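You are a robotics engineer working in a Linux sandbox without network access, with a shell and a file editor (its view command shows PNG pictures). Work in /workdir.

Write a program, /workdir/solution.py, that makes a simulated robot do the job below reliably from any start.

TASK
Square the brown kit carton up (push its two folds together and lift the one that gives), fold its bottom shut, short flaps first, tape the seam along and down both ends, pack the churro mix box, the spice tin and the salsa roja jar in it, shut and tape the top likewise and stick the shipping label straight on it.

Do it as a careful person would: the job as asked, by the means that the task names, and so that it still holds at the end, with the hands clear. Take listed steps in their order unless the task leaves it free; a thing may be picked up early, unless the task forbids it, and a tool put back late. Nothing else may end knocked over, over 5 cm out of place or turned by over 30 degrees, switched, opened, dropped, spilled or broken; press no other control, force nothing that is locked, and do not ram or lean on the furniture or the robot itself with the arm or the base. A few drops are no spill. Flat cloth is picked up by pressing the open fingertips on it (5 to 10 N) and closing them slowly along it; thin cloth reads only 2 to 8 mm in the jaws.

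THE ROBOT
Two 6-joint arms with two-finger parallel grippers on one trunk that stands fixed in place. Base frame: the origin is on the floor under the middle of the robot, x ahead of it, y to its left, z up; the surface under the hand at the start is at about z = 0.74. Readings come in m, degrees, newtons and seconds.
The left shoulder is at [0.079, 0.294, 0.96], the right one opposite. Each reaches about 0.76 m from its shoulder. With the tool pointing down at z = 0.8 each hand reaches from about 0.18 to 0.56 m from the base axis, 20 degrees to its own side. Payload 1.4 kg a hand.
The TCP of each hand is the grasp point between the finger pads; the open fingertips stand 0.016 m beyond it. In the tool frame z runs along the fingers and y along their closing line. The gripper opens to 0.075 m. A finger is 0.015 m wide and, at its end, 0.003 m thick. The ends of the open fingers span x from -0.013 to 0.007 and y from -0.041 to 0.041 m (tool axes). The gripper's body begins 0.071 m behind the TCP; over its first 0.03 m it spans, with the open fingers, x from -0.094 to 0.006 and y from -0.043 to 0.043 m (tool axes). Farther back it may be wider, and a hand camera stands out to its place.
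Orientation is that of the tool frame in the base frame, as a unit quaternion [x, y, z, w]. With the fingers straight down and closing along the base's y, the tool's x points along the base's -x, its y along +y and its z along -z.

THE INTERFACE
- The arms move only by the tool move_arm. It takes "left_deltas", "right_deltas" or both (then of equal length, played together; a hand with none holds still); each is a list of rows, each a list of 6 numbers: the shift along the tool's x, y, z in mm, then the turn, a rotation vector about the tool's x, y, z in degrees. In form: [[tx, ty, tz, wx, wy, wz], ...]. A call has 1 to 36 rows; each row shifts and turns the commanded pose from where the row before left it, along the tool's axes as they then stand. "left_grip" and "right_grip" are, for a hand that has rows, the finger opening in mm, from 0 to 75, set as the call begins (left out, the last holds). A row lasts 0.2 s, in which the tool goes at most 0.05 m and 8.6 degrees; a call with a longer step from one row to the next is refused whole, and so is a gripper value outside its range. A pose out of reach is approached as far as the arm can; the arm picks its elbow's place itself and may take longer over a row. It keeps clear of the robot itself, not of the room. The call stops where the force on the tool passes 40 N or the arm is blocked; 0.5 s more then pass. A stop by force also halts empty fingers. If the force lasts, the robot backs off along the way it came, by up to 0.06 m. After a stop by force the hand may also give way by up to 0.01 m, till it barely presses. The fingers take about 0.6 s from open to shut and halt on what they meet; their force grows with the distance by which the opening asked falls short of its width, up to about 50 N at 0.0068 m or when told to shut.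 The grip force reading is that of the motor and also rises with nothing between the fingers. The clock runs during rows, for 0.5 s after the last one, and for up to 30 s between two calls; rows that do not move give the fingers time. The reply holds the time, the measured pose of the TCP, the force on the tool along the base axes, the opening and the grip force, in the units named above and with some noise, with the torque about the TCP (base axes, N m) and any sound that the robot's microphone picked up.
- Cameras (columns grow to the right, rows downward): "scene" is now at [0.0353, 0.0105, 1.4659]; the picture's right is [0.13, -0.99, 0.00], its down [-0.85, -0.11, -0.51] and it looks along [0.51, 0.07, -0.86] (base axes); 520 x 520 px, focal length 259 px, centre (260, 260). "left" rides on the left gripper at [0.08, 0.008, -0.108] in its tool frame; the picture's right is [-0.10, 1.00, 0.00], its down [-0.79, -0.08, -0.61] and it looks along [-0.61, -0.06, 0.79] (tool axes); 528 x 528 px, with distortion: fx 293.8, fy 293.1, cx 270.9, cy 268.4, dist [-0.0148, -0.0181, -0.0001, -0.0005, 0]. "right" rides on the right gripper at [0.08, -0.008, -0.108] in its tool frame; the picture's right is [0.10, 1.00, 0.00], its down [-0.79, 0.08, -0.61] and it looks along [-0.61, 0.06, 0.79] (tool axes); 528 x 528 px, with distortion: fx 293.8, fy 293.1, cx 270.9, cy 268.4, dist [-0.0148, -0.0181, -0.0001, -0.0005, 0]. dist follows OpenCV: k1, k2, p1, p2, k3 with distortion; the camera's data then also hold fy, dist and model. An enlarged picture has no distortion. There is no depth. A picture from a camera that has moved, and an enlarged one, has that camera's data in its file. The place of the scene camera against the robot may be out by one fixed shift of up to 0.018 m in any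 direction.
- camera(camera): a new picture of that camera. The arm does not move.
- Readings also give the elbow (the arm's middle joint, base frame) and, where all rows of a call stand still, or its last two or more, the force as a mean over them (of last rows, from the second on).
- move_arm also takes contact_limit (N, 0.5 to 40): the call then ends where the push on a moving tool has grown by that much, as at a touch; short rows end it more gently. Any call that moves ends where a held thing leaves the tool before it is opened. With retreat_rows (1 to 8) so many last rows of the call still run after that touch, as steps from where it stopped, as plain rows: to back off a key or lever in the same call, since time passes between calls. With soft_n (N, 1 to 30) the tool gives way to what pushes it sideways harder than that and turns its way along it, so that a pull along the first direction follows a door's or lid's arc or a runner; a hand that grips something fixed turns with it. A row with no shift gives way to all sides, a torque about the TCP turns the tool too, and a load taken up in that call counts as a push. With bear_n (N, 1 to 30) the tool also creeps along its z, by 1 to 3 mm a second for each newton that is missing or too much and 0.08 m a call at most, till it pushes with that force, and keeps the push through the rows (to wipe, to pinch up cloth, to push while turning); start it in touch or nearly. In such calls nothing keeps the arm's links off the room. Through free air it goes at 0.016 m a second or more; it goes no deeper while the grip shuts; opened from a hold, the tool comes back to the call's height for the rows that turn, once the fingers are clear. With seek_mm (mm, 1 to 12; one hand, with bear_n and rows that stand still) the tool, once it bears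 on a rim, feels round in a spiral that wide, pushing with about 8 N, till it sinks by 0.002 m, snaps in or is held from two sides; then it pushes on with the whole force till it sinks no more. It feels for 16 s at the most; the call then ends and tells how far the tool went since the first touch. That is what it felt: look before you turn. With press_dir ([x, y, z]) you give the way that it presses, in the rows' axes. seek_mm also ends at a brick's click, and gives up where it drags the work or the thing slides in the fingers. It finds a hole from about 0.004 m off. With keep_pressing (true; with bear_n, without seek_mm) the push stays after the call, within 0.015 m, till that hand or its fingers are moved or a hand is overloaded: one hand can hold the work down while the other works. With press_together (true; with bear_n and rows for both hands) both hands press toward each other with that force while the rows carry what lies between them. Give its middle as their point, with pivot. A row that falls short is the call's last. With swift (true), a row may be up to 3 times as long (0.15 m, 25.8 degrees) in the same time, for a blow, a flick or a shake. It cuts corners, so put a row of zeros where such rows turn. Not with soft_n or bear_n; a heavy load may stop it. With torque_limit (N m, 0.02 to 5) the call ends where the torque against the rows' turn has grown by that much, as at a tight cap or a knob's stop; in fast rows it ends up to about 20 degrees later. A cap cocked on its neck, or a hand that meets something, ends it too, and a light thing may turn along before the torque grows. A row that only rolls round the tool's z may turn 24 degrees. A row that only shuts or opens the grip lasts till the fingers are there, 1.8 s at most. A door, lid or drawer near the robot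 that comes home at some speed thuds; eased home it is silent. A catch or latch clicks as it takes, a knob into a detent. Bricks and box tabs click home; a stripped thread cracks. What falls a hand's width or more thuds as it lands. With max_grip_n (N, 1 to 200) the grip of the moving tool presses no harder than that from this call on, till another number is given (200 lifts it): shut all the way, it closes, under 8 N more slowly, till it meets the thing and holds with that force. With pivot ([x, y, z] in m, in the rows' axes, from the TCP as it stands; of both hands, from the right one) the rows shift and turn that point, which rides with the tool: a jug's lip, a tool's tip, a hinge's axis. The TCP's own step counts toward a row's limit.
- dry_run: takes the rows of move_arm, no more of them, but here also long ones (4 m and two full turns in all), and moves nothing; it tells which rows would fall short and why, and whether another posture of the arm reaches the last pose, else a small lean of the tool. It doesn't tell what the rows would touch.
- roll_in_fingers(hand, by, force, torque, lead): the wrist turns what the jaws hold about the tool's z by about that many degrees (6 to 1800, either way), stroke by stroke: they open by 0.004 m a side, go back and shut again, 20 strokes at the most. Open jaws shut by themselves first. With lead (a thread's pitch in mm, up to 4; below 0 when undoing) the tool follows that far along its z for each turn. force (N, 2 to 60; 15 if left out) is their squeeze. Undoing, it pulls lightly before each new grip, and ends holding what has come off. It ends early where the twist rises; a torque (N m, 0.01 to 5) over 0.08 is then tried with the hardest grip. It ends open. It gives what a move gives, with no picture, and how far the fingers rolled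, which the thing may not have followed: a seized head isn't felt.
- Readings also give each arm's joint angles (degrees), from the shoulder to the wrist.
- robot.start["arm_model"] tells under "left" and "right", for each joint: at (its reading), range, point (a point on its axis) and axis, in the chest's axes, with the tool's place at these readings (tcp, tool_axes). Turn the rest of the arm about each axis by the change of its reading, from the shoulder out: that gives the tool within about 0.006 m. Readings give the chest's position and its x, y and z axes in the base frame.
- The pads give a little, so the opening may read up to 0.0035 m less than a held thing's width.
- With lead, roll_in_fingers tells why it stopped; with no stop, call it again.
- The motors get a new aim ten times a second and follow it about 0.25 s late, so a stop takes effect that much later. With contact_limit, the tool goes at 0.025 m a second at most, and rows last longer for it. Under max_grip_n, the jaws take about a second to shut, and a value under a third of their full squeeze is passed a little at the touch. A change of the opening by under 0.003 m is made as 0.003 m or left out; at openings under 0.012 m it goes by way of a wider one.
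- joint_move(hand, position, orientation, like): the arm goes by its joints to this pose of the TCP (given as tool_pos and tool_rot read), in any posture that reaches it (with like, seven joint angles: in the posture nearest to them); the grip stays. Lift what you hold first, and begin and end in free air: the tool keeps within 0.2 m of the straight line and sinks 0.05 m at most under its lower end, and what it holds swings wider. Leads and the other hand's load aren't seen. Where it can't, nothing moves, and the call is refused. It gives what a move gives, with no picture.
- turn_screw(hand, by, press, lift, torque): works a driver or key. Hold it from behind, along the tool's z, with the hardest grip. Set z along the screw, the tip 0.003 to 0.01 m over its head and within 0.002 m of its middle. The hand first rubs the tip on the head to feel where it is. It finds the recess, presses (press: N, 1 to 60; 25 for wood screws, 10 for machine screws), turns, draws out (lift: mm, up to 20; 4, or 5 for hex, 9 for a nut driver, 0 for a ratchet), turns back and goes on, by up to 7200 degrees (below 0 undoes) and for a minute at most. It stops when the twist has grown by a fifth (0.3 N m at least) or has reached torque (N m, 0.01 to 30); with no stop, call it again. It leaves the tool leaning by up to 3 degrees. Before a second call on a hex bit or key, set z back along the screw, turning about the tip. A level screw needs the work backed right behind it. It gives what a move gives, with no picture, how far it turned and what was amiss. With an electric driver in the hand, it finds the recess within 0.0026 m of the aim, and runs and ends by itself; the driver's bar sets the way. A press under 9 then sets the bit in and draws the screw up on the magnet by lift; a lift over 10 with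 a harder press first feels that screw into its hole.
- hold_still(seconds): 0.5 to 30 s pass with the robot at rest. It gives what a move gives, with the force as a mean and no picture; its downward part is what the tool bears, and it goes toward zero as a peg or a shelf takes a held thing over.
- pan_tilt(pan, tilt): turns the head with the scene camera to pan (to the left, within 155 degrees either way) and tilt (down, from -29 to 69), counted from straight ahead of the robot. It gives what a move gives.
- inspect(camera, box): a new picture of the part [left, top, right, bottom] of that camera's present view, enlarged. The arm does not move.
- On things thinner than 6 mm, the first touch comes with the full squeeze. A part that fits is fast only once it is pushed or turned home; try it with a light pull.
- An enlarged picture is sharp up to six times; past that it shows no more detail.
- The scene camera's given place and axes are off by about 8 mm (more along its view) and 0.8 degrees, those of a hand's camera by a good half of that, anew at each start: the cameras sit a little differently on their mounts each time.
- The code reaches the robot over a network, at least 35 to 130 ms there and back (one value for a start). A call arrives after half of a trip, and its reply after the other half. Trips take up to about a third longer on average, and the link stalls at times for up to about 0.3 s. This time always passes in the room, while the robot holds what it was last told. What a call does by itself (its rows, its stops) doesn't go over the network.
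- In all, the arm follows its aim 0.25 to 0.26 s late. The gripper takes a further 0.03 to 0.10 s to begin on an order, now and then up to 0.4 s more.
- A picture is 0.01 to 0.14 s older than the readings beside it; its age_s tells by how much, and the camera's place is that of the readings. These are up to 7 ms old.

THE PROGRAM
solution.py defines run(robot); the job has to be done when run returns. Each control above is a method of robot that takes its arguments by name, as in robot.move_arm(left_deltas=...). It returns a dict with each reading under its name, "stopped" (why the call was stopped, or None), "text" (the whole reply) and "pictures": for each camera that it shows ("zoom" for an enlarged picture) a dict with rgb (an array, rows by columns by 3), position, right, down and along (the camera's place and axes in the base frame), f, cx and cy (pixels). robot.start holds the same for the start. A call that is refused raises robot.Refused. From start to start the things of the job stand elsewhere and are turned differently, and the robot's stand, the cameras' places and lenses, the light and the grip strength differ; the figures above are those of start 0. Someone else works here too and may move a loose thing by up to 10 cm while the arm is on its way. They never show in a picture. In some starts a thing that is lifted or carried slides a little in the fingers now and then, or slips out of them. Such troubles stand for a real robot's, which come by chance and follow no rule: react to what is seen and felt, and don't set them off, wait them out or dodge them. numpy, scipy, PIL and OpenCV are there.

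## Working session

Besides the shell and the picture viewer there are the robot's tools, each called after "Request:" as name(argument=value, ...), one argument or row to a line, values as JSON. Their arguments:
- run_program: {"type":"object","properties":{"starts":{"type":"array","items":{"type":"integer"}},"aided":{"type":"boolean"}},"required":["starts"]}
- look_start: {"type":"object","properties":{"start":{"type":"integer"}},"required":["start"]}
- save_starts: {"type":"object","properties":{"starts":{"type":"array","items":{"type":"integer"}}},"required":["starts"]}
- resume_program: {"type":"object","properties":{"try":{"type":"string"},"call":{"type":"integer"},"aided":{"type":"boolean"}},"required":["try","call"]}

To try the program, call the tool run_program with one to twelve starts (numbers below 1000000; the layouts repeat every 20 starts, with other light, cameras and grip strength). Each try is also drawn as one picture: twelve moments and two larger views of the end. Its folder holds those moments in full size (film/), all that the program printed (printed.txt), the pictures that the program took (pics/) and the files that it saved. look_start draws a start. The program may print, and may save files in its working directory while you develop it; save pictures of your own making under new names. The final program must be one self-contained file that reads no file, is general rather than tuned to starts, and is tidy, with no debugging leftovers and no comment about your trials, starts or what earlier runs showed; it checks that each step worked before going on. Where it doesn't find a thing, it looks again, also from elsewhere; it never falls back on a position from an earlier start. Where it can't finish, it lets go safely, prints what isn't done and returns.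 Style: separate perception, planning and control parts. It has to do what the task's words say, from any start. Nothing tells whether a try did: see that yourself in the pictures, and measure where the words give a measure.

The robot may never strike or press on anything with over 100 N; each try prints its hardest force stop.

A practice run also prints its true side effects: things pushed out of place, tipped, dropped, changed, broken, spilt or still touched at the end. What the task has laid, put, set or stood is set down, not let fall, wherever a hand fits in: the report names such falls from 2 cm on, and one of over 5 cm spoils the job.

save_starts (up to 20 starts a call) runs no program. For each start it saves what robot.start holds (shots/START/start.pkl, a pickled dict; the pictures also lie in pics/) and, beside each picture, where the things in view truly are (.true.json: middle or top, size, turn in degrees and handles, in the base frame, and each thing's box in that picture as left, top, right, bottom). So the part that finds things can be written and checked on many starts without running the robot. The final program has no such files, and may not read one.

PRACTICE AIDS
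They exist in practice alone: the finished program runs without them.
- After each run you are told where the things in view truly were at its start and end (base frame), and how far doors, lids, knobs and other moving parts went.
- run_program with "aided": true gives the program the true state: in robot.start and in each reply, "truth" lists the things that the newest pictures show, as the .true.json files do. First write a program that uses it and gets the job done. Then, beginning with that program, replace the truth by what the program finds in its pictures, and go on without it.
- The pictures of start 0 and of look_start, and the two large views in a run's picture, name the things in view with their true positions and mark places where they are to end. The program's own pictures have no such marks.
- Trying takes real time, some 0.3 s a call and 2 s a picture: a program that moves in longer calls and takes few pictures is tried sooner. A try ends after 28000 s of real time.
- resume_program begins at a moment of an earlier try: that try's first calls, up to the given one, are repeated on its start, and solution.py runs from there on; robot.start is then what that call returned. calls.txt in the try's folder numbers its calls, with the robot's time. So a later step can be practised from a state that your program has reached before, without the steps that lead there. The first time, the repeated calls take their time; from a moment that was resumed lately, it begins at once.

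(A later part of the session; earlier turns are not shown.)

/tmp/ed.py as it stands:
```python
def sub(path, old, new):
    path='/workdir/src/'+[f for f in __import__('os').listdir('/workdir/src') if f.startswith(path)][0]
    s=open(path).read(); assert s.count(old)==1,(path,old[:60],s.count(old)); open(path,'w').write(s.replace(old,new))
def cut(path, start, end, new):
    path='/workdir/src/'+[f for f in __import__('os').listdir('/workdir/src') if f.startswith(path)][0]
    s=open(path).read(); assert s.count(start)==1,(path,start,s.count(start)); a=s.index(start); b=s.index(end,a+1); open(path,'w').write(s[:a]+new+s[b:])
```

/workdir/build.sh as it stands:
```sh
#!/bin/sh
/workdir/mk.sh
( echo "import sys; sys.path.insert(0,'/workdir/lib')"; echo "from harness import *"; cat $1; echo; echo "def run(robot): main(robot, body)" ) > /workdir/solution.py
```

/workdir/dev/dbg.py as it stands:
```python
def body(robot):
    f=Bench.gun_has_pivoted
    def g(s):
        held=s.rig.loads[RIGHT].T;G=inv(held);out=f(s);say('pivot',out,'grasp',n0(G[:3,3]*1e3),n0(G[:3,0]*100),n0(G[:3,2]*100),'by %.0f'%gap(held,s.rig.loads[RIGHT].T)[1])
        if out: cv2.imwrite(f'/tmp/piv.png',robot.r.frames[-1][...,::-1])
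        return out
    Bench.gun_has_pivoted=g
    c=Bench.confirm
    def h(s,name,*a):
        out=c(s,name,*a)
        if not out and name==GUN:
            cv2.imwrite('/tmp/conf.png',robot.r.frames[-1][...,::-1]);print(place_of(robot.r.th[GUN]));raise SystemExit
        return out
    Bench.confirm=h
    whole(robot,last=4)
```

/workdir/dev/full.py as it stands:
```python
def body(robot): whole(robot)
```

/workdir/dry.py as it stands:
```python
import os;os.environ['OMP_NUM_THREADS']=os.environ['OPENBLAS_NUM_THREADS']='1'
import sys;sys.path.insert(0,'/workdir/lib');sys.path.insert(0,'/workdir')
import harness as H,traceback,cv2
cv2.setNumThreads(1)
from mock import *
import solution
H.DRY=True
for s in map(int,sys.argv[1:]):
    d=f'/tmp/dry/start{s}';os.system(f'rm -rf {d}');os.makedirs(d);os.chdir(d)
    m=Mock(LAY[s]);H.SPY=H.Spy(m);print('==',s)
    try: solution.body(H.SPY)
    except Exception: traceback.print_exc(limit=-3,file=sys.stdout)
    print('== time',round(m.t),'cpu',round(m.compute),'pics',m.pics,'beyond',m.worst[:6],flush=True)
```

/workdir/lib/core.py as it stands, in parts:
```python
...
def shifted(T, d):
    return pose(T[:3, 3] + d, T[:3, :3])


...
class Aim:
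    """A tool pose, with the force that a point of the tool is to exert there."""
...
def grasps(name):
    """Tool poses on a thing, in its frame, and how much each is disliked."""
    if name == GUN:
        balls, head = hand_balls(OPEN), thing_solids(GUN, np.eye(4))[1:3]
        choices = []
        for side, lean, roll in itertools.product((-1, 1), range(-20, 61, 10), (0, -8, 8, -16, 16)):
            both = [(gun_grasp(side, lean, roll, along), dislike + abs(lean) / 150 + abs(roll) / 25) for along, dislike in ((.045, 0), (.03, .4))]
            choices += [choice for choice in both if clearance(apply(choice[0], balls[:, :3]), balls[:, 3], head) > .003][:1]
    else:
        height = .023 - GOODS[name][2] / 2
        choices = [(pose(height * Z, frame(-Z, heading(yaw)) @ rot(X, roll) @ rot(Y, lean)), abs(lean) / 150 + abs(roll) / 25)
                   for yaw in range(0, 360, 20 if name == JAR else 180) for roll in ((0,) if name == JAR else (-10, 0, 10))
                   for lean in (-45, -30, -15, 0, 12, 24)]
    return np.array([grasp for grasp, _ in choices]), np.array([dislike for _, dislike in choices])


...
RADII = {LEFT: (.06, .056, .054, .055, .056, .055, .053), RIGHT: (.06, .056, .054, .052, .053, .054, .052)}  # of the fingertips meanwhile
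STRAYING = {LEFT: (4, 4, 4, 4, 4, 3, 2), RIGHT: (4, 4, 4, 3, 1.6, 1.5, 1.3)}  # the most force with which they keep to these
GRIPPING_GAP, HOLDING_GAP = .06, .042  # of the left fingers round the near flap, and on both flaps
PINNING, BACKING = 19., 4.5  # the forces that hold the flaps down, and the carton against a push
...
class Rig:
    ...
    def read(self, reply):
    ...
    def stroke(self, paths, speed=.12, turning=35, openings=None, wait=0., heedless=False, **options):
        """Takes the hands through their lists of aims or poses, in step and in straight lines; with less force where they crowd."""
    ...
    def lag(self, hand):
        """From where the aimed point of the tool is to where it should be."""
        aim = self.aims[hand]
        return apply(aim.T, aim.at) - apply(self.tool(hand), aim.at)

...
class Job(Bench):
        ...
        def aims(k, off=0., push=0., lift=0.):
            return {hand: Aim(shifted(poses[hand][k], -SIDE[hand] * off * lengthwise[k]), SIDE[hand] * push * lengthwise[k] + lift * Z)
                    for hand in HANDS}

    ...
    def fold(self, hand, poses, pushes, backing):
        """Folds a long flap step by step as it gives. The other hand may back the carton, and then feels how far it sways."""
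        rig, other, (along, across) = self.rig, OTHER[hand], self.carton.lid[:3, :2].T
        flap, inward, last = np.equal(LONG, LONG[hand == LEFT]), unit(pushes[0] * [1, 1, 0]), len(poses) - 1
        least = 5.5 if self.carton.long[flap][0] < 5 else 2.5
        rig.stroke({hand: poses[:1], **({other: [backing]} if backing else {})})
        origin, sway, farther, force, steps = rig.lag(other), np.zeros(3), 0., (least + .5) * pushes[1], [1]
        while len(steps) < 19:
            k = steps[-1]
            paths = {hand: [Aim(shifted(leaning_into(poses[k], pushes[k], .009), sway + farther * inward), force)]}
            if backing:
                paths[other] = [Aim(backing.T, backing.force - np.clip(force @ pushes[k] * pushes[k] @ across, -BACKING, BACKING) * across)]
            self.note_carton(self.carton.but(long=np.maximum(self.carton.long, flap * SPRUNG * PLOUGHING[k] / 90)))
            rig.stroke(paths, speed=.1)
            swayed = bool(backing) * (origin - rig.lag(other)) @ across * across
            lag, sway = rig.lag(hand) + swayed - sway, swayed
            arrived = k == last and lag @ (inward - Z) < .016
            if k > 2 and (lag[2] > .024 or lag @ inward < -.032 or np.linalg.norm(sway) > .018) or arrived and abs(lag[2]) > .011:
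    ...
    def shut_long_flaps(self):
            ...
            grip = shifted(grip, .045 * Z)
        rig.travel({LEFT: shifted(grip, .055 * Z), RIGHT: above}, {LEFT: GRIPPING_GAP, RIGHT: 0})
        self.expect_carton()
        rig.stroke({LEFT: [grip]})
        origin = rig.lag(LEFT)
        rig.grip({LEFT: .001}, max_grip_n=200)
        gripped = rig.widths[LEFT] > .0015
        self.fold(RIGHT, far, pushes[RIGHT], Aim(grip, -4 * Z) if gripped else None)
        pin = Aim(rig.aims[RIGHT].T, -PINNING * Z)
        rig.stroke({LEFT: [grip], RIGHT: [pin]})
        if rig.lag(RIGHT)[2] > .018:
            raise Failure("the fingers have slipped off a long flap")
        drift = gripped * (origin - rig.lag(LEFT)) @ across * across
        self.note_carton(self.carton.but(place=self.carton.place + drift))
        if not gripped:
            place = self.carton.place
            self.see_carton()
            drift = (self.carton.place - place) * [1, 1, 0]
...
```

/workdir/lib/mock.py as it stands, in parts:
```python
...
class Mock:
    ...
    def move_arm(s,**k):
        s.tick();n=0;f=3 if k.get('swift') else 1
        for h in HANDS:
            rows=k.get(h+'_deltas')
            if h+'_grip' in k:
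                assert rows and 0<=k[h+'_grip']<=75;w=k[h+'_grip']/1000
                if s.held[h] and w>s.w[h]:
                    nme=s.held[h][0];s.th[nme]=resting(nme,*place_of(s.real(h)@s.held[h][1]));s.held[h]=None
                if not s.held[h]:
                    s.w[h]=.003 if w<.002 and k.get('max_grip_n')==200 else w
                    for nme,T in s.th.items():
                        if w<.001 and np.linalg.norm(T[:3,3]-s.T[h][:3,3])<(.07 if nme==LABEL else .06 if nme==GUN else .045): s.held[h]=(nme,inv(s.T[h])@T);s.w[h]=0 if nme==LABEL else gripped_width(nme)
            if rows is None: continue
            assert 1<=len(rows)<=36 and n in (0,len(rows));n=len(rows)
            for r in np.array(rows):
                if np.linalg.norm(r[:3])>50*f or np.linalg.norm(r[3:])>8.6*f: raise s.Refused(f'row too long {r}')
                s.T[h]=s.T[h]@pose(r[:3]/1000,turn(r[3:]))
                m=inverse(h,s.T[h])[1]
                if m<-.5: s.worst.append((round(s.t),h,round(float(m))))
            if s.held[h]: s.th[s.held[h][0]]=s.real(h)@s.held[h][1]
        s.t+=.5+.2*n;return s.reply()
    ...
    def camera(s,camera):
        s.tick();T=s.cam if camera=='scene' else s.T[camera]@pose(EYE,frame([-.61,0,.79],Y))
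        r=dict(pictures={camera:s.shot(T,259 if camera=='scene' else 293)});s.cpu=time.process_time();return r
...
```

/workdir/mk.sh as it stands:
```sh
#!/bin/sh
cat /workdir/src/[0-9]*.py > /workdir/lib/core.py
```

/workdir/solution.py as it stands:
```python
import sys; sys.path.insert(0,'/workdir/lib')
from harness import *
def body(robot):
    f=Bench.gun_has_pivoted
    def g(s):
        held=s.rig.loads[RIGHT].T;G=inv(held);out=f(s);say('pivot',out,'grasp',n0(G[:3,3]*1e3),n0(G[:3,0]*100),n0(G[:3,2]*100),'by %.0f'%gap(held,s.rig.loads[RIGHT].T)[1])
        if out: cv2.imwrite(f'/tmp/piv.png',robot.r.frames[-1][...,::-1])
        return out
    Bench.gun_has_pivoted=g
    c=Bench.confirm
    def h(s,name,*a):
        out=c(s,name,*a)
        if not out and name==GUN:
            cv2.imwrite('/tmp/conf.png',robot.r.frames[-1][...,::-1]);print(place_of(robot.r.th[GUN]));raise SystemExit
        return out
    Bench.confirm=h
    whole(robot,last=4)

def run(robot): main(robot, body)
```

```bash
cd /workdir; sed -i "s/else s.T\[camera\]@pose(EYE/else s.real(camera)@pose(EYE/" lib/mock.py; cat > /tmp/e3.py <<'E'
exec(open('/tmp/ed.py').read())
sub('52','((.045, 0), (.03, .4))','((.045, 0), (.025, .4))')
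sub('52','head) > .003][:1]','head) > -.003][:1]')
sub('54','''STRAYING = {''','''AHEAD = {LEFT: (0,) * 7, RIGHT: (0, 0, 0, .007, .007, .005, 0)}  # of the aims, for the slack that the stiffest part of the fold takes up
STRAYING = {''')
sub('80','''sway + farther * inward), force)]}''','''sway + farther * inward + AHEAD[hand][k] * pushes[k]), force)]}''')
sub('80','''        pin = Aim(rig.aims[RIGHT].T, -PINNING * Z)
''','''        pin, beyond = Aim(rig.aims[RIGHT].T, -PINNING * Z), rig.lag(RIGHT) @ across
        if beyond > .004:  # so near the seam, the fingers would be in the other flap's way
            rig.stroke({RIGHT: [Aim(shifted(pin.T, (beyond + .005) * across), -6 * Z)]})
''')
E
python /tmp/e3.py; ./mk.sh; SCRIPT=dev/dbg.py PAT="pivot True|FAIL|^\[ ?[0-9.]+ +-|==" N=8 ./dd 0 3 4 1
```

```text
== 0
== 3
== 4
== 1
== time 339 cpu 64 pics 45 beyond []
```

```bash
cd /workdir; tail -n 4 /tmp/d0.txt /tmp/d3.txt /tmp/d4.txt | cut -c1-200
```

```text
==> /tmp/d0.txt <==
[109 208s]  see shut_long_flaps/expect_carton 0.83 on its op [443 -140 -88] c88 [90 90 0 0] err False c0 [- - - -]
[133 236s]  see seal/measure_for_taping 0.66 on its op [443 -143 -88] c90 [90 90 90 90] err False c0 [- - - -]
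[137 239s]  see seal/measure_for_taping 0.68 on its op [443 -145 -88] c90 [90 90 90 90] err False c0 [- - - -]
[  0.197  -0.499 -54.99 ]

==> /tmp/d3.txt <==
[81 170s]  see lead/expect_carton 0.80 lying [432 -246 -102] c89 [0 0 0 0] err False c0 [- - - -]
[87 179s]  see roll_up/lead 0.81 on its op [369 -100 -80] c90 [0 0 0 0] err False c0 [- - - -]
[87 179s] DONE 2 standing it bottom up
[  0.198  -0.499 -54.766]

==> /tmp/d4.txt <==
[109 201s]  see shut_long_flaps/expect_carton 0.88 on its op [443 -140 -88] c88 [90 90 0 0] err False c0 [- - - -]
[133 230s]  see seal/measure_for_taping 0.68 on its op [443 -143 -88] c90 [90 90 90 90] err False c0 [- - - -]
[137 233s]  see seal/measure_for_taping 0.65 on its op [443 -145 -87] c90 [90 90 90 90] err False c0 [- - - -]
[  0.197  -0.498 -55.055]
```

View /tmp/conf.png

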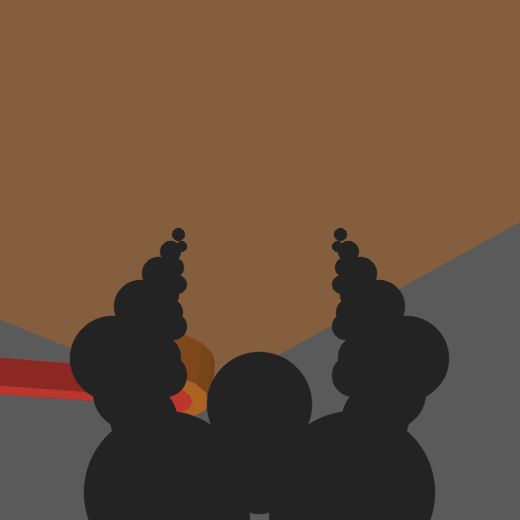

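```bash
cd /workdir; sed -i "s/if w<.001 and np.linalg.norm(T\[:3,3\]-s.T\[h\]\[:3,3\])</if w<.001 and abs(T[2,3]-s.T[h][2,3])<.03 and np.linalg.norm(T[:3,3]-s.T[h][:3,3])</" lib/mock.py; (N=6 ./dd 0 3 4 1 5 10 2 6 7 8 9 11 > /tmp/dd_all.txt 2>&1 &); sleep 560; cat /tmp/dd_all.txt; grep -hE "FAIL|== time" /tmp/d0.txt /tmp/d3.txt /tmp/d4.txt /tmp/d1.txt /tmp/d5.txt /tmp/d10.txt | cut -c1-150
```

```text
== time 722 cpu 104 pics 87 beyond []
== time 762 cpu 110 pics 93 beyond []
== time 743 cpu 137 pics 85 beyond []
== time 777 cpu 144 pics 89 beyond []
== time 797 cpu 130 pics 96 beyond []
== time 751 cpu 134 pics 87 beyond []
```

```bash
cd /workdir; sleep 200; cat /tmp/dd_all.txt | grep -v "confirm label"; pgrep -af dry.py | head -3
cp -r src /tmp/src_069; ./build.sh dev/full.py
```

```text
18463 xargs -P2 -I{} sh -c timeout 400 python dry.py {} > /tmp/d{}.txt 2>&1
18526 sh -c timeout 400 python dry.py 9 > /tmp/d9.txt 2>&1
18527 timeout 400 python dry.py 9
```

```bash
cd /workdir; while pgrep -f dry.py >/dev/null; do sleep 5; done; grep -v "confirm label" /tmp/dd_all.txt
```

```text
== 0
== time 722 cpu 104 pics 87 beyond []
== 3
== time 762 cpu 110 pics 93 beyond []
== 4
== time 743 cpu 137 pics 85 beyond []
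== 1
== time 777 cpu 144 pics 89 beyond []
== 5
[269 441s]  confirm salsa False [484 249 7] None
== time 797 cpu 130 pics 96 beyond []
== 10
== time 751 cpu 134 pics 87 beyond []
== 2
[236 407s]  confirm salsa False [469 178 -93] None
== time 749 cpu 131 pics 87 beyond []
== 6
[21 20s]  confirm salsa False [0 0 0] None
[21 20s]  confirm salsa found [489 168 -89] None
[245 419s]  confirm spice False [435 300 -90] None
== time 762 cpu 125 pics 89 beyond []
== 7
[271 466s]  confirm spice False [489 271 -121] None
[275 468s]  confirm spice found [491 271 -118] None
== time 767 cpu 135 pics 92 beyond []
== 8
== time 829 cpu 176 pics 95 beyond []
== 9
== time 736 cpu 135 pics 81 beyond []
== 11
== time 773 cpu 149 pics 89 beyond []
```

```bash
cd /workdir && ls && wc -l solution.py lib/core.py && tail -20 solution.py
```

```text
build.sh
dd
dev
dry.py
lg
lib
m.png
m2.png
mk.sh
mont.py
pics
runs
shots
solution.py
src
start0
t0.py
tr
tt
     5 solution.py
  3403 lib/core.py
  3408 total
import sys; sys.path.insert(0,'/workdir/lib')
from harness import *
def body(robot): whole(robot)

def run(robot): main(robot, body)
```

Request:
run_program(
  starts=[40,44,46,49,50,52,53,55,48,58,51,59],
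  aided=true,
)

```text
start 40: the program ran to its end; ended at 531 s after 352 calls; force stops 0; side effects: none; picture: runs/069_start40/film.png
truly, at the start (base frame, m): brown kit carton middle [0.371, -0.08, 0.742], turned -73.0 degrees; churro mix box middle [0.433, 0.207, 0.759], turned 23.0 degrees; brown kit carton inside top [0.328, -0.093, 0.818], turned -73.0 degrees; spice tin middle [0.299, 0.126, 0.756], turned 25.0 degrees; salsa roja jar middle [0.494, 0.386, 0.76], turned -111.0 degrees; shipping label middle [0.582, 0.175, 0.815], turned -97.0 degrees; brown kit carton left bottom flap middle [0.28, -0.071, 0.748], turned to 0.0 degrees (shut 90.0, open 0.0); brown kit carton front bottom flap middle [0.286, -0.106, 0.742], turned to 0.0 degrees (shut 90.0, open 0.0); brown kit carton left wall middle [0.361, -0.047, 0.748], turned to 2.0 degrees (shut 90.0, open 0.0); brown kit carton back bottom flap middle [0.329, -0.249, 0.751], turned to 0.0 degrees (shut 90.0, open 0.0); brown kit carton back wall middle [0.414, -0.224, 0.751], turned to 178.0 degrees (shut 90.0, open 0.0); brown kit carton left top flap middle [0.442, -0.022, 0.748], turned to 0.0 degrees (shut 90.0, open 0.0); brown kit carton front top flap middle [0.456, -0.055, 0.742], turned to 0.0 degrees (shut 90.0, open 0.0); brown kit carton back top flap middle [0.499, -0.198, 0.751], turned to 0.0 degrees (shut 90.0, open 0.0); red tape gun middle [0.436, -0.404, 0.769], turned 0.0 degrees; folded teal t-shirt middle [0.426, 0.788, 0.791], turned -90.0 degrees
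truly, at the end (base frame, m): brown kit carton middle [0.475, -0.029, 0.792], turned -90.0 degrees; spice tin middle [0.314, 0.436, 0.756], turned 31.0 degrees; salsa roja jar middle [0.494, 0.386, 0.76], turned -111.0 degrees; shipping label middle [0.582, 0.175, 0.815], turned -97.0 degrees; red tape gun middle [0.44, -0.43, 0.769], turned -14.0 degrees; brown kit carton right wall middle [0.398, -0.143, 0.792], turned to 88.0 degrees (shut 90.0, open 0.0); brown kit carton right top flap middle [0.398, -0.143, 0.877], turned to -0.0 degrees (shut 90.0, open 0.0); brown kit carton right bottom flap middle [0.397, -0.105, 0.746], turned to 90.0 degrees (shut 90.0, open 0.0); brown kit carton back wall middle [0.321, -0.034, 0.792], turned to 92.0 degrees (shut 90.0, open 0.0); brown kit carton back top flap middle [0.321, -0.034, 0.881], turned to -0.7 degrees (shut 90.0, open 0.0); brown kit carton front top flap middle [0.474, -0.029, 0.881], turned to 1.0 degrees (shut 90.0, open 0.0); brown kit carton front bottom flap middle [0.437, -0.029, 0.742], turned to 90.3 degrees (shut 90.0, open 0.0); folded teal t-shirt middle [0.426, 0.788, 0.791], turned -90.0 degrees; folded teal t-shirt middle [0.428, 0.795, 0.771], turned -89.0 degrees; carton leaflet middle [0.761, -0.155, 0.873], turned -85.0 degrees; folded teal t-shirt middle [0.416, 0.789, 0.75], turned -91.0 degrees
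truly, parts that move: brown kit carton left bottom flap turns from 90 (shut) to 0 (open) degrees: 0 at the start, -0.8 to 150.7 on the way, 90 at the end; brown kit carton front bottom flap turns from 90 (shut) to 0 (open) degrees: 0 at the start, -0.7 to 90.4 on the way, 90.3 at the end; brown kit carton left wall turns from 90 (shut) to 0 (open) degrees: 2 at the start, 2 to 135 on the way, 88 at the end; brown kit carton back bottom flap turns from 90 (shut) to 0 (open) degrees: 0 at the start, -10.9 to 90.4 on the way, 90.3 at the end; brown kit carton back wall turns from 90 (shut) to 0 (open) degrees: 178 at the start, 45 to 178 on the way, 92 at the end; brown kit carton left top flap turns from 90 (shut) to 0 (open) degrees: 0 at the start, 0 to 4.6 on the way, 1.1 at the end; brown kit carton front top flap turns from 90 (shut) to 0 (open) degrees: 0 at the start, -10.2 to 11.5 on the way, 1 at the end; brown kit carton back top flap turns from 90 (shut) to 0 (open) degrees: 0 at the start, -1.7 to 10.4 on the way, -0.7 at the end

start 44: the program ran to its end; ended at 1022 s after 579 calls; force stops 0; side effects: none; picture: runs/069_start44/film.png
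truly, at the start (base frame, m): brown kit carton middle [0.335, -0.075, 0.742], turned -74.0 degrees; churro mix box middle [0.459, 0.3, 0.759], turned 69.0 degrees; brown kit carton inside top [0.292, -0.087, 0.818], turned -74.0 degrees; spice tin middle [0.391, 0.173, 0.756], turned -23.0 degrees; salsa roja jar middle [0.324, 0.335, 0.76], turned -56.0 degrees; shipping label middle [0.581, 0.188, 0.815], turned -97.0 degrees; brown kit carton left wall middle [0.325, -0.041, 0.748], turned to 2.0 degrees (shut 90.0, open 0.0); brown kit carton left bottom flap middle [0.244, -0.064, 0.748], turned to 0.0 degrees (shut 90.0, open 0.0); brown kit carton front bottom flap middle [0.249, -0.099, 0.742], turned to 0.0 degrees (shut 90.0, open 0.0); brown kit carton left top flap middle [0.407, -0.018, 0.748], turned to 0.0 degrees (shut 90.0, open 0.0); brown kit carton front top flap middle [0.42, -0.051, 0.742], turned to 0.0 degrees (shut 90.0, open 0.0); brown kit carton back wall middle [0.376, -0.219, 0.751], turned to 178.0 degrees (shut 90.0, open 0.0); brown kit carton back bottom flap middle [0.29, -0.244, 0.751], turned to 0.0 degrees (shut 90.0, open 0.0); brown kit carton back top flap middle [0.461, -0.195, 0.751], turned to 0.0 degrees (shut 90.0, open 0.0); folded teal t-shirt middle [0.426, 0.788, 0.791], turned -90.0 degrees; label feeder middle [0.607, 0.185, 0.777], turned -97.0 degrees
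truly, at the end (base frame, m): brown kit carton middle [0.523, -0.14, 0.792], turned -90.0 degrees; shipping label middle [0.411, -0.143, 0.845], turned -179.0 degrees; red tape gun middle [0.449, -0.473, 0.769], turned 25.0 degrees; folded teal t-shirt middle [0.426, 0.788, 0.791], turned -90.0 degrees; folded teal t-shirt middle [0.428, 0.795, 0.771], turned -89.0 degrees; brown kit carton right wall middle [0.447, -0.255, 0.792], turned to 87.6 degrees (shut 90.0, open 0.0); brown kit carton right top flap middle [0.446, -0.217, 0.839], turned to 90.0 degrees (shut 90.0, open 0.0); folded teal t-shirt middle [0.416, 0.789, 0.75], turned -91.0 degrees
truly, parts that move: brown kit carton left wall turns from 90 (shut) to 0 (open) degrees: 2 at the start, 2 to 135 on the way, 87.6 at the end; brown kit carton left bottom flap turns from 90 (shut) to 0 (open) degrees: 0 at the start, -0.2 to 151.6 on the way, 89.7 at the end; brown kit carton front bottom flap turns from 90 (shut) to 0 (open) degrees: 0 at the start, -0.6 to 90.4 on the way, 90 at the end; brown kit carton left top flap turns from 90 (shut) to 0 (open) degrees: 0 at the start, -0.9 to 154.1 on the way, 92.8 at the end; brown kit carton front top flap turns from 90 (shut) to 0 (open) degrees: 0 at the start, -12.8 to 90.4 on the way, 90.3 at the end; brown kit carton back wall turns from 90 (shut) to 0 (open) degrees: 178 at the start, 45 to 178 on the way, 92.4 at the end; brown kit carton back bottom flap turns from 90 (shut) to 0 (open) degrees: 0 at the start, -11.1 to 90.4 on the way, 90 at the end; brown kit carton back top flap turns from 90 (shut) to 0 (open) degrees: 0 at the start, -0.9 to 90.4 on the way, 90.3 at the end

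start 46: the program ran to its end; ended at 897 s after 585 calls; force stops 0; side effects: none; picture: runs/069_start46/film.png
truly, at the start (base frame, m): brown kit carton middle [0.505, -0.167, 0.742], turned -98.0 degrees; churro mix box middle [0.557, 0.034, 0.759], turned -47.0 degrees; brown kit carton inside top [0.461, -0.16, 0.818], turned -98.0 degrees; spice tin middle [0.438, 0.047, 0.756], turned -130.0 degrees; salsa roja jar middle [0.491, 0.171, 0.76], turned 171.0 degrees; shipping label middle [0.682, 0.081, 0.815], turned -95.0 degrees; brown kit carton left bottom flap middle [0.426, -0.12, 0.748], turned to 0.0 degrees (shut 90.0, open 0.0); brown kit carton front bottom flap middle [0.417, -0.154, 0.742], turned to 0.0 degrees (shut 90.0, open 0.0); brown kit carton back bottom flap middle [0.395, -0.302, 0.751], turned to 0.0 degrees (shut 90.0, open 0.0); brown kit carton left wall middle [0.51, -0.132, 0.748], turned to 2.0 degrees (shut 90.0, open 0.0); brown kit carton back wall middle [0.483, -0.315, 0.751], turned to 178.0 degrees (shut 90.0, open 0.0); brown kit carton left top flap middle [0.594, -0.145, 0.748], turned to 0.0 degrees (shut 90.0, open 0.0); brown kit carton front top flap middle [0.593, -0.18, 0.742], turned to 0.0 degrees (shut 90.0, open 0.0); folded teal t-shirt middle [0.576, 0.638, 0.791], turned -90.0 degrees; folded teal t-shirt middle [0.578, 0.645, 0.771], turned -89.0 degrees; folded teal t-shirt middle [0.566, 0.639, 0.75], turned -91.0 degrees
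truly, at the end (base frame, m): brown kit carton middle [0.531, -0.136, 0.792], turned -87.0 degrees; shipping label middle [0.417, -0.142, 0.845], turned -177.0 degrees; brown kit carton right wall middle [0.459, -0.254, 0.792], turned to 87.5 degrees (shut 90.0, open 0.0); brown kit carton right top flap middle [0.456, -0.216, 0.839], turned to 90.0 degrees (shut 90.0, open 0.0); folded teal t-shirt middle [0.576, 0.638, 0.791], turned -90.0 degrees
truly, parts that move: brown kit carton left bottom flap turns from 90 (shut) to 0 (open) degrees: 0 at the start, -0.8 to 148 on the way, 89.7 at the end; brown kit carton front bottom flap turns from 90 (shut) to 0 (open) degrees: 0 at the start, -1.1 to 90.4 on the way, 90 at the end; brown kit carton back bottom flap turns from 90 (shut) to 0 (open) degrees: 0 at the start, -9.1 to 90.5 on the way, 90 at the end; brown kit carton left wall turns from 90 (shut) to 0 (open) degrees: 2 at the start, 2 to 135 on the way, 87.5 at the end; brown kit carton back wall turns from 90 (shut) to 0 (open) degrees: 178 at the start, 45 to 178 on the way, 92.5 at the end; brown kit carton left top flap turns from 90 (shut) to 0 (open) degrees: 0 at the start, -1.5 to 153.4 on the way, 92 at the end; brown kit carton front top flap turns from 90 (shut) to 0 (open) degrees: 0 at the start, -10 to 90.4 on the way, 90.2 at the end; brown kit carton back top flap turns from 90 (shut) to 0 (open) degrees: 0 at the start, -1.4 to 90.4 on the way, 90.3 at the end

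start 49: the program ran to its end; ended at 819 s after 509 calls; force stops 0; side effects: none; picture: runs/069_start49/film.png
truly, at the start (base frame, m): brown kit carton middle [0.499, -0.206, 0.742], turned -73.0 degrees; churro mix box middle [0.515, 0.013, 0.759], turned 36.0 degrees; brown kit carton inside top [0.456, -0.219, 0.818], turned -73.0 degrees; spice tin middle [0.394, 0.043, 0.756], turned 78.0 degrees; salsa roja jar middle [0.426, 0.236, 0.76], turned 0.0 degrees; shipping label middle [0.627, 0.05, 0.815], turned -93.0 degrees; brown kit carton left bottom flap middle [0.407, -0.197, 0.748], turned to 0.0 degrees (shut 90.0, open 0.0); brown kit carton front bottom flap middle [0.414, -0.232, 0.742], turned to 0.0 degrees (shut 90.0, open 0.0); brown kit carton left wall middle [0.488, -0.172, 0.748], turned to 2.0 degrees (shut 90.0, open 0.0); brown kit carton back bottom flap middle [0.457, -0.375, 0.751], turned to 0.0 degrees (shut 90.0, open 0.0); folded teal t-shirt middle [0.476, 0.638, 0.791], turned -90.0 degrees; brown kit carton back wall middle [0.542, -0.349, 0.751], turned to 178.0 degrees (shut 90.0, open 0.0); folded teal t-shirt middle [0.478, 0.645, 0.771], turned -89.0 degrees; brown kit carton left top flap middle [0.57, -0.148, 0.748], turned to 0.0 degrees (shut 90.0, open 0.0); folded teal t-shirt middle [0.466, 0.639, 0.75], turned -91.0 degrees; brown kit carton front top flap middle [0.584, -0.18, 0.742], turned to 0.0 degrees (shut 90.0, open 0.0)
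truly, at the end (base frame, m): brown kit carton middle [0.527, -0.128, 0.792], turned -87.0 degrees; shipping label middle [0.413, -0.138, 0.845], turned -178.0 degrees; folded teal t-shirt middle [0.476, 0.638, 0.791], turned -90.0 degrees; folded teal t-shirt middle [0.478, 0.645, 0.771], turned -89.0 degrees; red tape gun middle [0.469, -0.634, 0.769], turned 22.0 degrees; folded teal t-shirt middle [0.466, 0.639, 0.75], turned -91.0 degrees; brown kit carton right wall middle [0.455, -0.246, 0.792], turned to 88.1 degrees (shut 90.0, open 0.0); brown kit carton right top flap middle [0.453, -0.208, 0.839], turned to 90.0 degrees (shut 90.0, open 0.0)
truly, parts that move: brown kit carton left bottom flap turns from 90 (shut) to 0 (open) degrees: 0 at the start, -0.9 to 151.3 on the way, 89.7 at the end; brown kit carton front bottom flap turns from 90 (shut) to 0 (open) degrees: 0 at the start, -0.1 to 90.4 on the way, 90 at the end; brown kit carton left wall turns from 90 (shut) to 0 (open) degrees: 2 at the start, 2 to 135 on the way, 88.1 at the end; brown kit carton back bottom flap turns from 90 (shut) to 0 (open) degrees: 0 at the start, -10.8 to 90.4 on the way, 90 at the end; brown kit carton back wall turns from 90 (shut) to 0 (open) degrees: 178 at the start, 45 to 178 on the way, 91.9 at the end; brown kit carton left top flap turns from 90 (shut) to 0 (open) degrees: 0 at the start, -0.6 to 154.7 on the way, 93.2 at the end; brown kit carton front top flap turns from 90 (shut) to 0 (open) degrees: 0 at the start, -10 to 90.4 on the way, 90.3 at the end; brown kit carton back top flap turns from 90 (shut) to 0 (open) degrees: 0 at the start, -4.9 to 90.4 on the way, 90.3 at the end

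start 50: the program ran to its end; ended at 886 s after 585 calls; force stops 0; side effects: none; picture: runs/069_start50/film.png
truly, at the start (base frame, m): brown kit carton middle [0.32, -0.099, 0.742], turned -77.0 degrees; churro mix box middle [0.384, 0.129, 0.759], turned -108.0 degrees; brown kit carton inside top [0.277, -0.11, 0.818], turned -77.0 degrees; spice tin middle [0.29, 0.168, 0.756], turned 98.0 degrees; salsa roja jar middle [0.291, 0.302, 0.76], turned -4.0 degrees; shipping label middle [0.503, 0.183, 0.815], turned -124.0 degrees; brown kit carton left wall middle [0.312, -0.065, 0.748], turned to 2.0 degrees (shut 90.0, open 0.0); brown kit carton left bottom flap middle [0.229, -0.084, 0.748], turned to 0.0 degrees (shut 90.0, open 0.0); brown kit carton front bottom flap middle [0.234, -0.12, 0.742], turned to 0.0 degrees (shut 90.0, open 0.0); brown kit carton left top flap middle [0.395, -0.046, 0.748], turned to 0.0 degrees (shut 90.0, open 0.0); brown kit carton front top flap middle [0.407, -0.079, 0.742], turned to 0.0 degrees (shut 90.0, open 0.0); brown kit carton back wall middle [0.354, -0.245, 0.751], turned to 178.0 degrees (shut 90.0, open 0.0); brown kit carton back bottom flap middle [0.268, -0.266, 0.751], turned to 0.0 degrees (shut 90.0, open 0.0); label feeder middle [0.524, 0.169, 0.777], turned -124.0 degrees; brown kit carton back top flap middle [0.441, -0.225, 0.751], turned to 0.0 degrees (shut 90.0, open 0.0)
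truly, at the end (base frame, m): brown kit carton middle [0.529, -0.13, 0.792], turned -87.0 degrees; shipping label middle [0.478, -0.135, 0.845], turned -176.0 degrees; red tape gun middle [0.463, -0.479, 0.769], turned -12.0 degrees; folded teal t-shirt middle [0.428, 0.745, 0.771], turned -89.0 degrees; folded teal t-shirt middle [0.416, 0.739, 0.75], turned -91.0 degrees; brown kit carton right wall middle [0.459, -0.249, 0.792], turned to 87.4 degrees (shut 90.0, open 0.0); brown kit carton right top flap middle [0.455, -0.211, 0.839], turned to 90.0 degrees (shut 90.0, open 0.0)
truly, parts that move: brown kit carton left wall turns from 90 (shut) to 0 (open) degrees: 2 at the start, 2 to 135 on the way, 87.4 at the end; brown kit carton left bottom flap turns from 90 (shut) to 0 (open) degrees: 0 at the start, -0.9 to 149.3 on the way, 89.7 at the end; brown kit carton front bottom flap turns from 90 (shut) to 0 (open) degrees: 0 at the start, -1.2 to 90.4 on the way, 90 at the end; brown kit carton left top flap turns from 90 (shut) to 0 (open) degrees: 0 at the start, -1.5 to 154.4 on the way, 92.6 at the end; brown kit carton front top flap turns from 90 (shut) to 0 (open) degrees: 0 at the start, -13.3 to 90.4 on the way, 90.3 at the end; brown kit carton back wall turns from 90 (shut) to 0 (open) degrees: 178 at the start, 45 to 178 on the way, 92.6 at the end; brown kit carton back bottom flap turns from 90 (shut) to 0 (open) degrees: 0 at the start, -10.7 to 90.5 on the way, 90 at the end; brown kit carton back top flap turns from 90 (shut) to 0 (open) degrees: 0 at the start, -1.4 to 90.4 on the way, 90.3 at the end

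start 52: the program ran to its end; ended at 870 s after 570 calls; force stops 0; side effects: none; picture: runs/069_start52/film.png
truly, at the start (base frame, m): brown kit carton middle [0.539, -0.244, 0.742], turned -101.0 degrees; churro mix box middle [0.434, 0.19, 0.759], turned 75.0 degrees; brown kit carton inside top [0.495, -0.236, 0.818], turned -101.0 degrees; spice tin middle [0.4, 0.024, 0.756], turned -73.0 degrees; salsa roja jar middle [0.496, -0.046, 0.76], turned 109.0 degrees; shipping label middle [0.557, 0.145, 0.815], turned -63.0 degrees; brown kit carton left bottom flap middle [0.462, -0.194, 0.748], turned to 0.0 degrees (shut 90.0, open 0.0); brown kit carton front bottom flap middle [0.452, -0.227, 0.742], turned to 0.0 degrees (shut 90.0, open 0.0); brown kit carton back bottom flap middle [0.423, -0.375, 0.751], turned to 0.0 degrees (shut 90.0, open 0.0); folded teal t-shirt middle [0.476, 0.638, 0.791], turned -90.0 degrees; brown kit carton left wall middle [0.546, -0.21, 0.748], turned to 2.0 degrees (shut 90.0, open 0.0); folded teal t-shirt middle [0.478, 0.645, 0.771], turned -89.0 degrees; folded teal t-shirt middle [0.466, 0.639, 0.75], turned -91.0 degrees; brown kit carton right bottom flap middle [0.42, -0.41, 0.744], turned to -0.0 degrees (shut 90.0, open 0.0); brown kit carton back wall middle [0.51, -0.392, 0.751], turned to 178.0 degrees (shut 90.0, open 0.0); brown kit carton left top flap middle [0.629, -0.226, 0.748], turned to 0.0 degrees (shut 90.0, open 0.0)
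truly, at the end (base frame, m): brown kit carton middle [0.525, -0.188, 0.792], turned -91.0 degrees; shipping label middle [0.423, -0.184, 0.845], turned -178.0 degrees; folded teal t-shirt middle [0.476, 0.638, 0.791], turned -90.0 degrees; folded teal t-shirt middle [0.478, 0.645, 0.771], turned -89.0 degrees; folded teal t-shirt middle [0.466, 0.639, 0.75], turned -91.0 degrees; brown kit carton right top flap middle [0.445, -0.263, 0.839], turned to 90.0 degrees (shut 90.0, open 0.0); brown kit carton right wall middle [0.446, -0.301, 0.792], turned to 87.5 degrees (shut 90.0, open 0.0); brown kit carton back top flap middle [0.41, -0.192, 0.843], turned to 90.3 degrees (shut 90.0, open 0.0); brown kit carton back wall middle [0.372, -0.191, 0.792], turned to 92.5 degrees (shut 90.0, open 0.0)
truly, parts that move: brown kit carton left bottom flap turns from 90 (shut) to 0 (open) degrees: 0 at the start, -0.7 to 151.3 on the way, 89.7 at the end; brown kit carton front bottom flap turns from 90 (shut) to 0 (open) degrees: 0 at the start, -0.7 to 90.4 on the way, 90 at the end; brown kit carton back bottom flap turns from 90 (shut) to 0 (open) degrees: 0 at the start, -12 to 90.5 on the way, 90 at the end; brown kit carton left wall turns from 90 (shut) to 0 (open) degrees: 2 at the start, 2 to 135 on the way, 87.5 at the end; brown kit carton right bottom flap turns from 90 (shut) to 0 (open) degrees: -0 at the start, -0 to 157 on the way, 89.7 at the end; brown kit carton back wall turns from 90 (shut) to 0 (open) degrees: 178 at the start, 45 to 178 on the way, 92.5 at the end; brown kit carton left top flap turns from 90 (shut) to 0 (open) degrees: 0 at the start, -0.8 to 149 on the way, 90 at the end; brown kit carton front top flap turns from 90 (shut) to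 0 (open) degrees: 0 at the start, -10.7 to 90.4 on the way, 90.3 at the end

start 53: the program ran to its end; ended at 796 s after 515 calls; force stops 0; side effects: none; picture: runs/069_start53/film.png
truly, at the start (base frame, m): brown kit carton middle [0.428, -0.062, 0.742], turned -79.0 degrees; churro mix box middle [0.413, 0.149, 0.759], turned 168.0 degrees; brown kit carton inside top [0.384, -0.071, 0.818], turned -79.0 degrees; spice tin middle [0.62, -0.015, 0.756], turned -162.0 degrees; salsa roja jar middle [0.449, 0.26, 0.76], turned -92.0 degrees; shipping label middle [0.623, 0.169, 0.815], turned -91.0 degrees; brown kit carton front bottom flap middle [0.34, -0.079, 0.742], turned to 0.0 degrees (shut 90.0, open 0.0); brown kit carton left bottom flap middle [0.338, -0.044, 0.748], turned to 0.0 degrees (shut 90.0, open 0.0); brown kit carton back bottom flap middle [0.368, -0.226, 0.751], turned to 0.0 degrees (shut 90.0, open 0.0); brown kit carton left wall middle [0.421, -0.028, 0.748], turned to 2.0 degrees (shut 90.0, open 0.0); brown kit carton back wall middle [0.456, -0.21, 0.751], turned to 178.0 degrees (shut 90.0, open 0.0); brown kit carton front top flap middle [0.515, -0.046, 0.742], turned to 0.0 degrees (shut 90.0, open 0.0); brown kit carton left top flap middle [0.505, -0.012, 0.748], turned to 0.0 degrees (shut 90.0, open 0.0); brown kit carton back top flap middle [0.543, -0.193, 0.751], turned to 0.0 degrees (shut 90.0, open 0.0); folded teal t-shirt middle [0.476, 0.738, 0.791], turned -90.0 degrees; folded teal t-shirt middle [0.478, 0.745, 0.771], turned -89.0 degrees
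truly, at the end (base frame, m): brown kit carton middle [0.521, -0.118, 0.792], turned -85.0 degrees; shipping label middle [0.412, -0.13, 0.845], turned -175.0 degrees; red tape gun middle [0.516, -0.478, 0.769], turned -6.0 degrees; folded teal t-shirt middle [0.476, 0.738, 0.791], turned -90.0 degrees; folded teal t-shirt middle [0.478, 0.745, 0.771], turned -89.0 degrees; brown kit carton right wall middle [0.453, -0.239, 0.792], turned to 87.9 degrees (shut 90.0, open 0.0); brown kit carton right top flap middle [0.449, -0.201, 0.839], turned to 90.1 degrees (shut 90.0, open 0.0); folded teal t-shirt middle [0.466, 0.739, 0.75], turned -91.0 degrees
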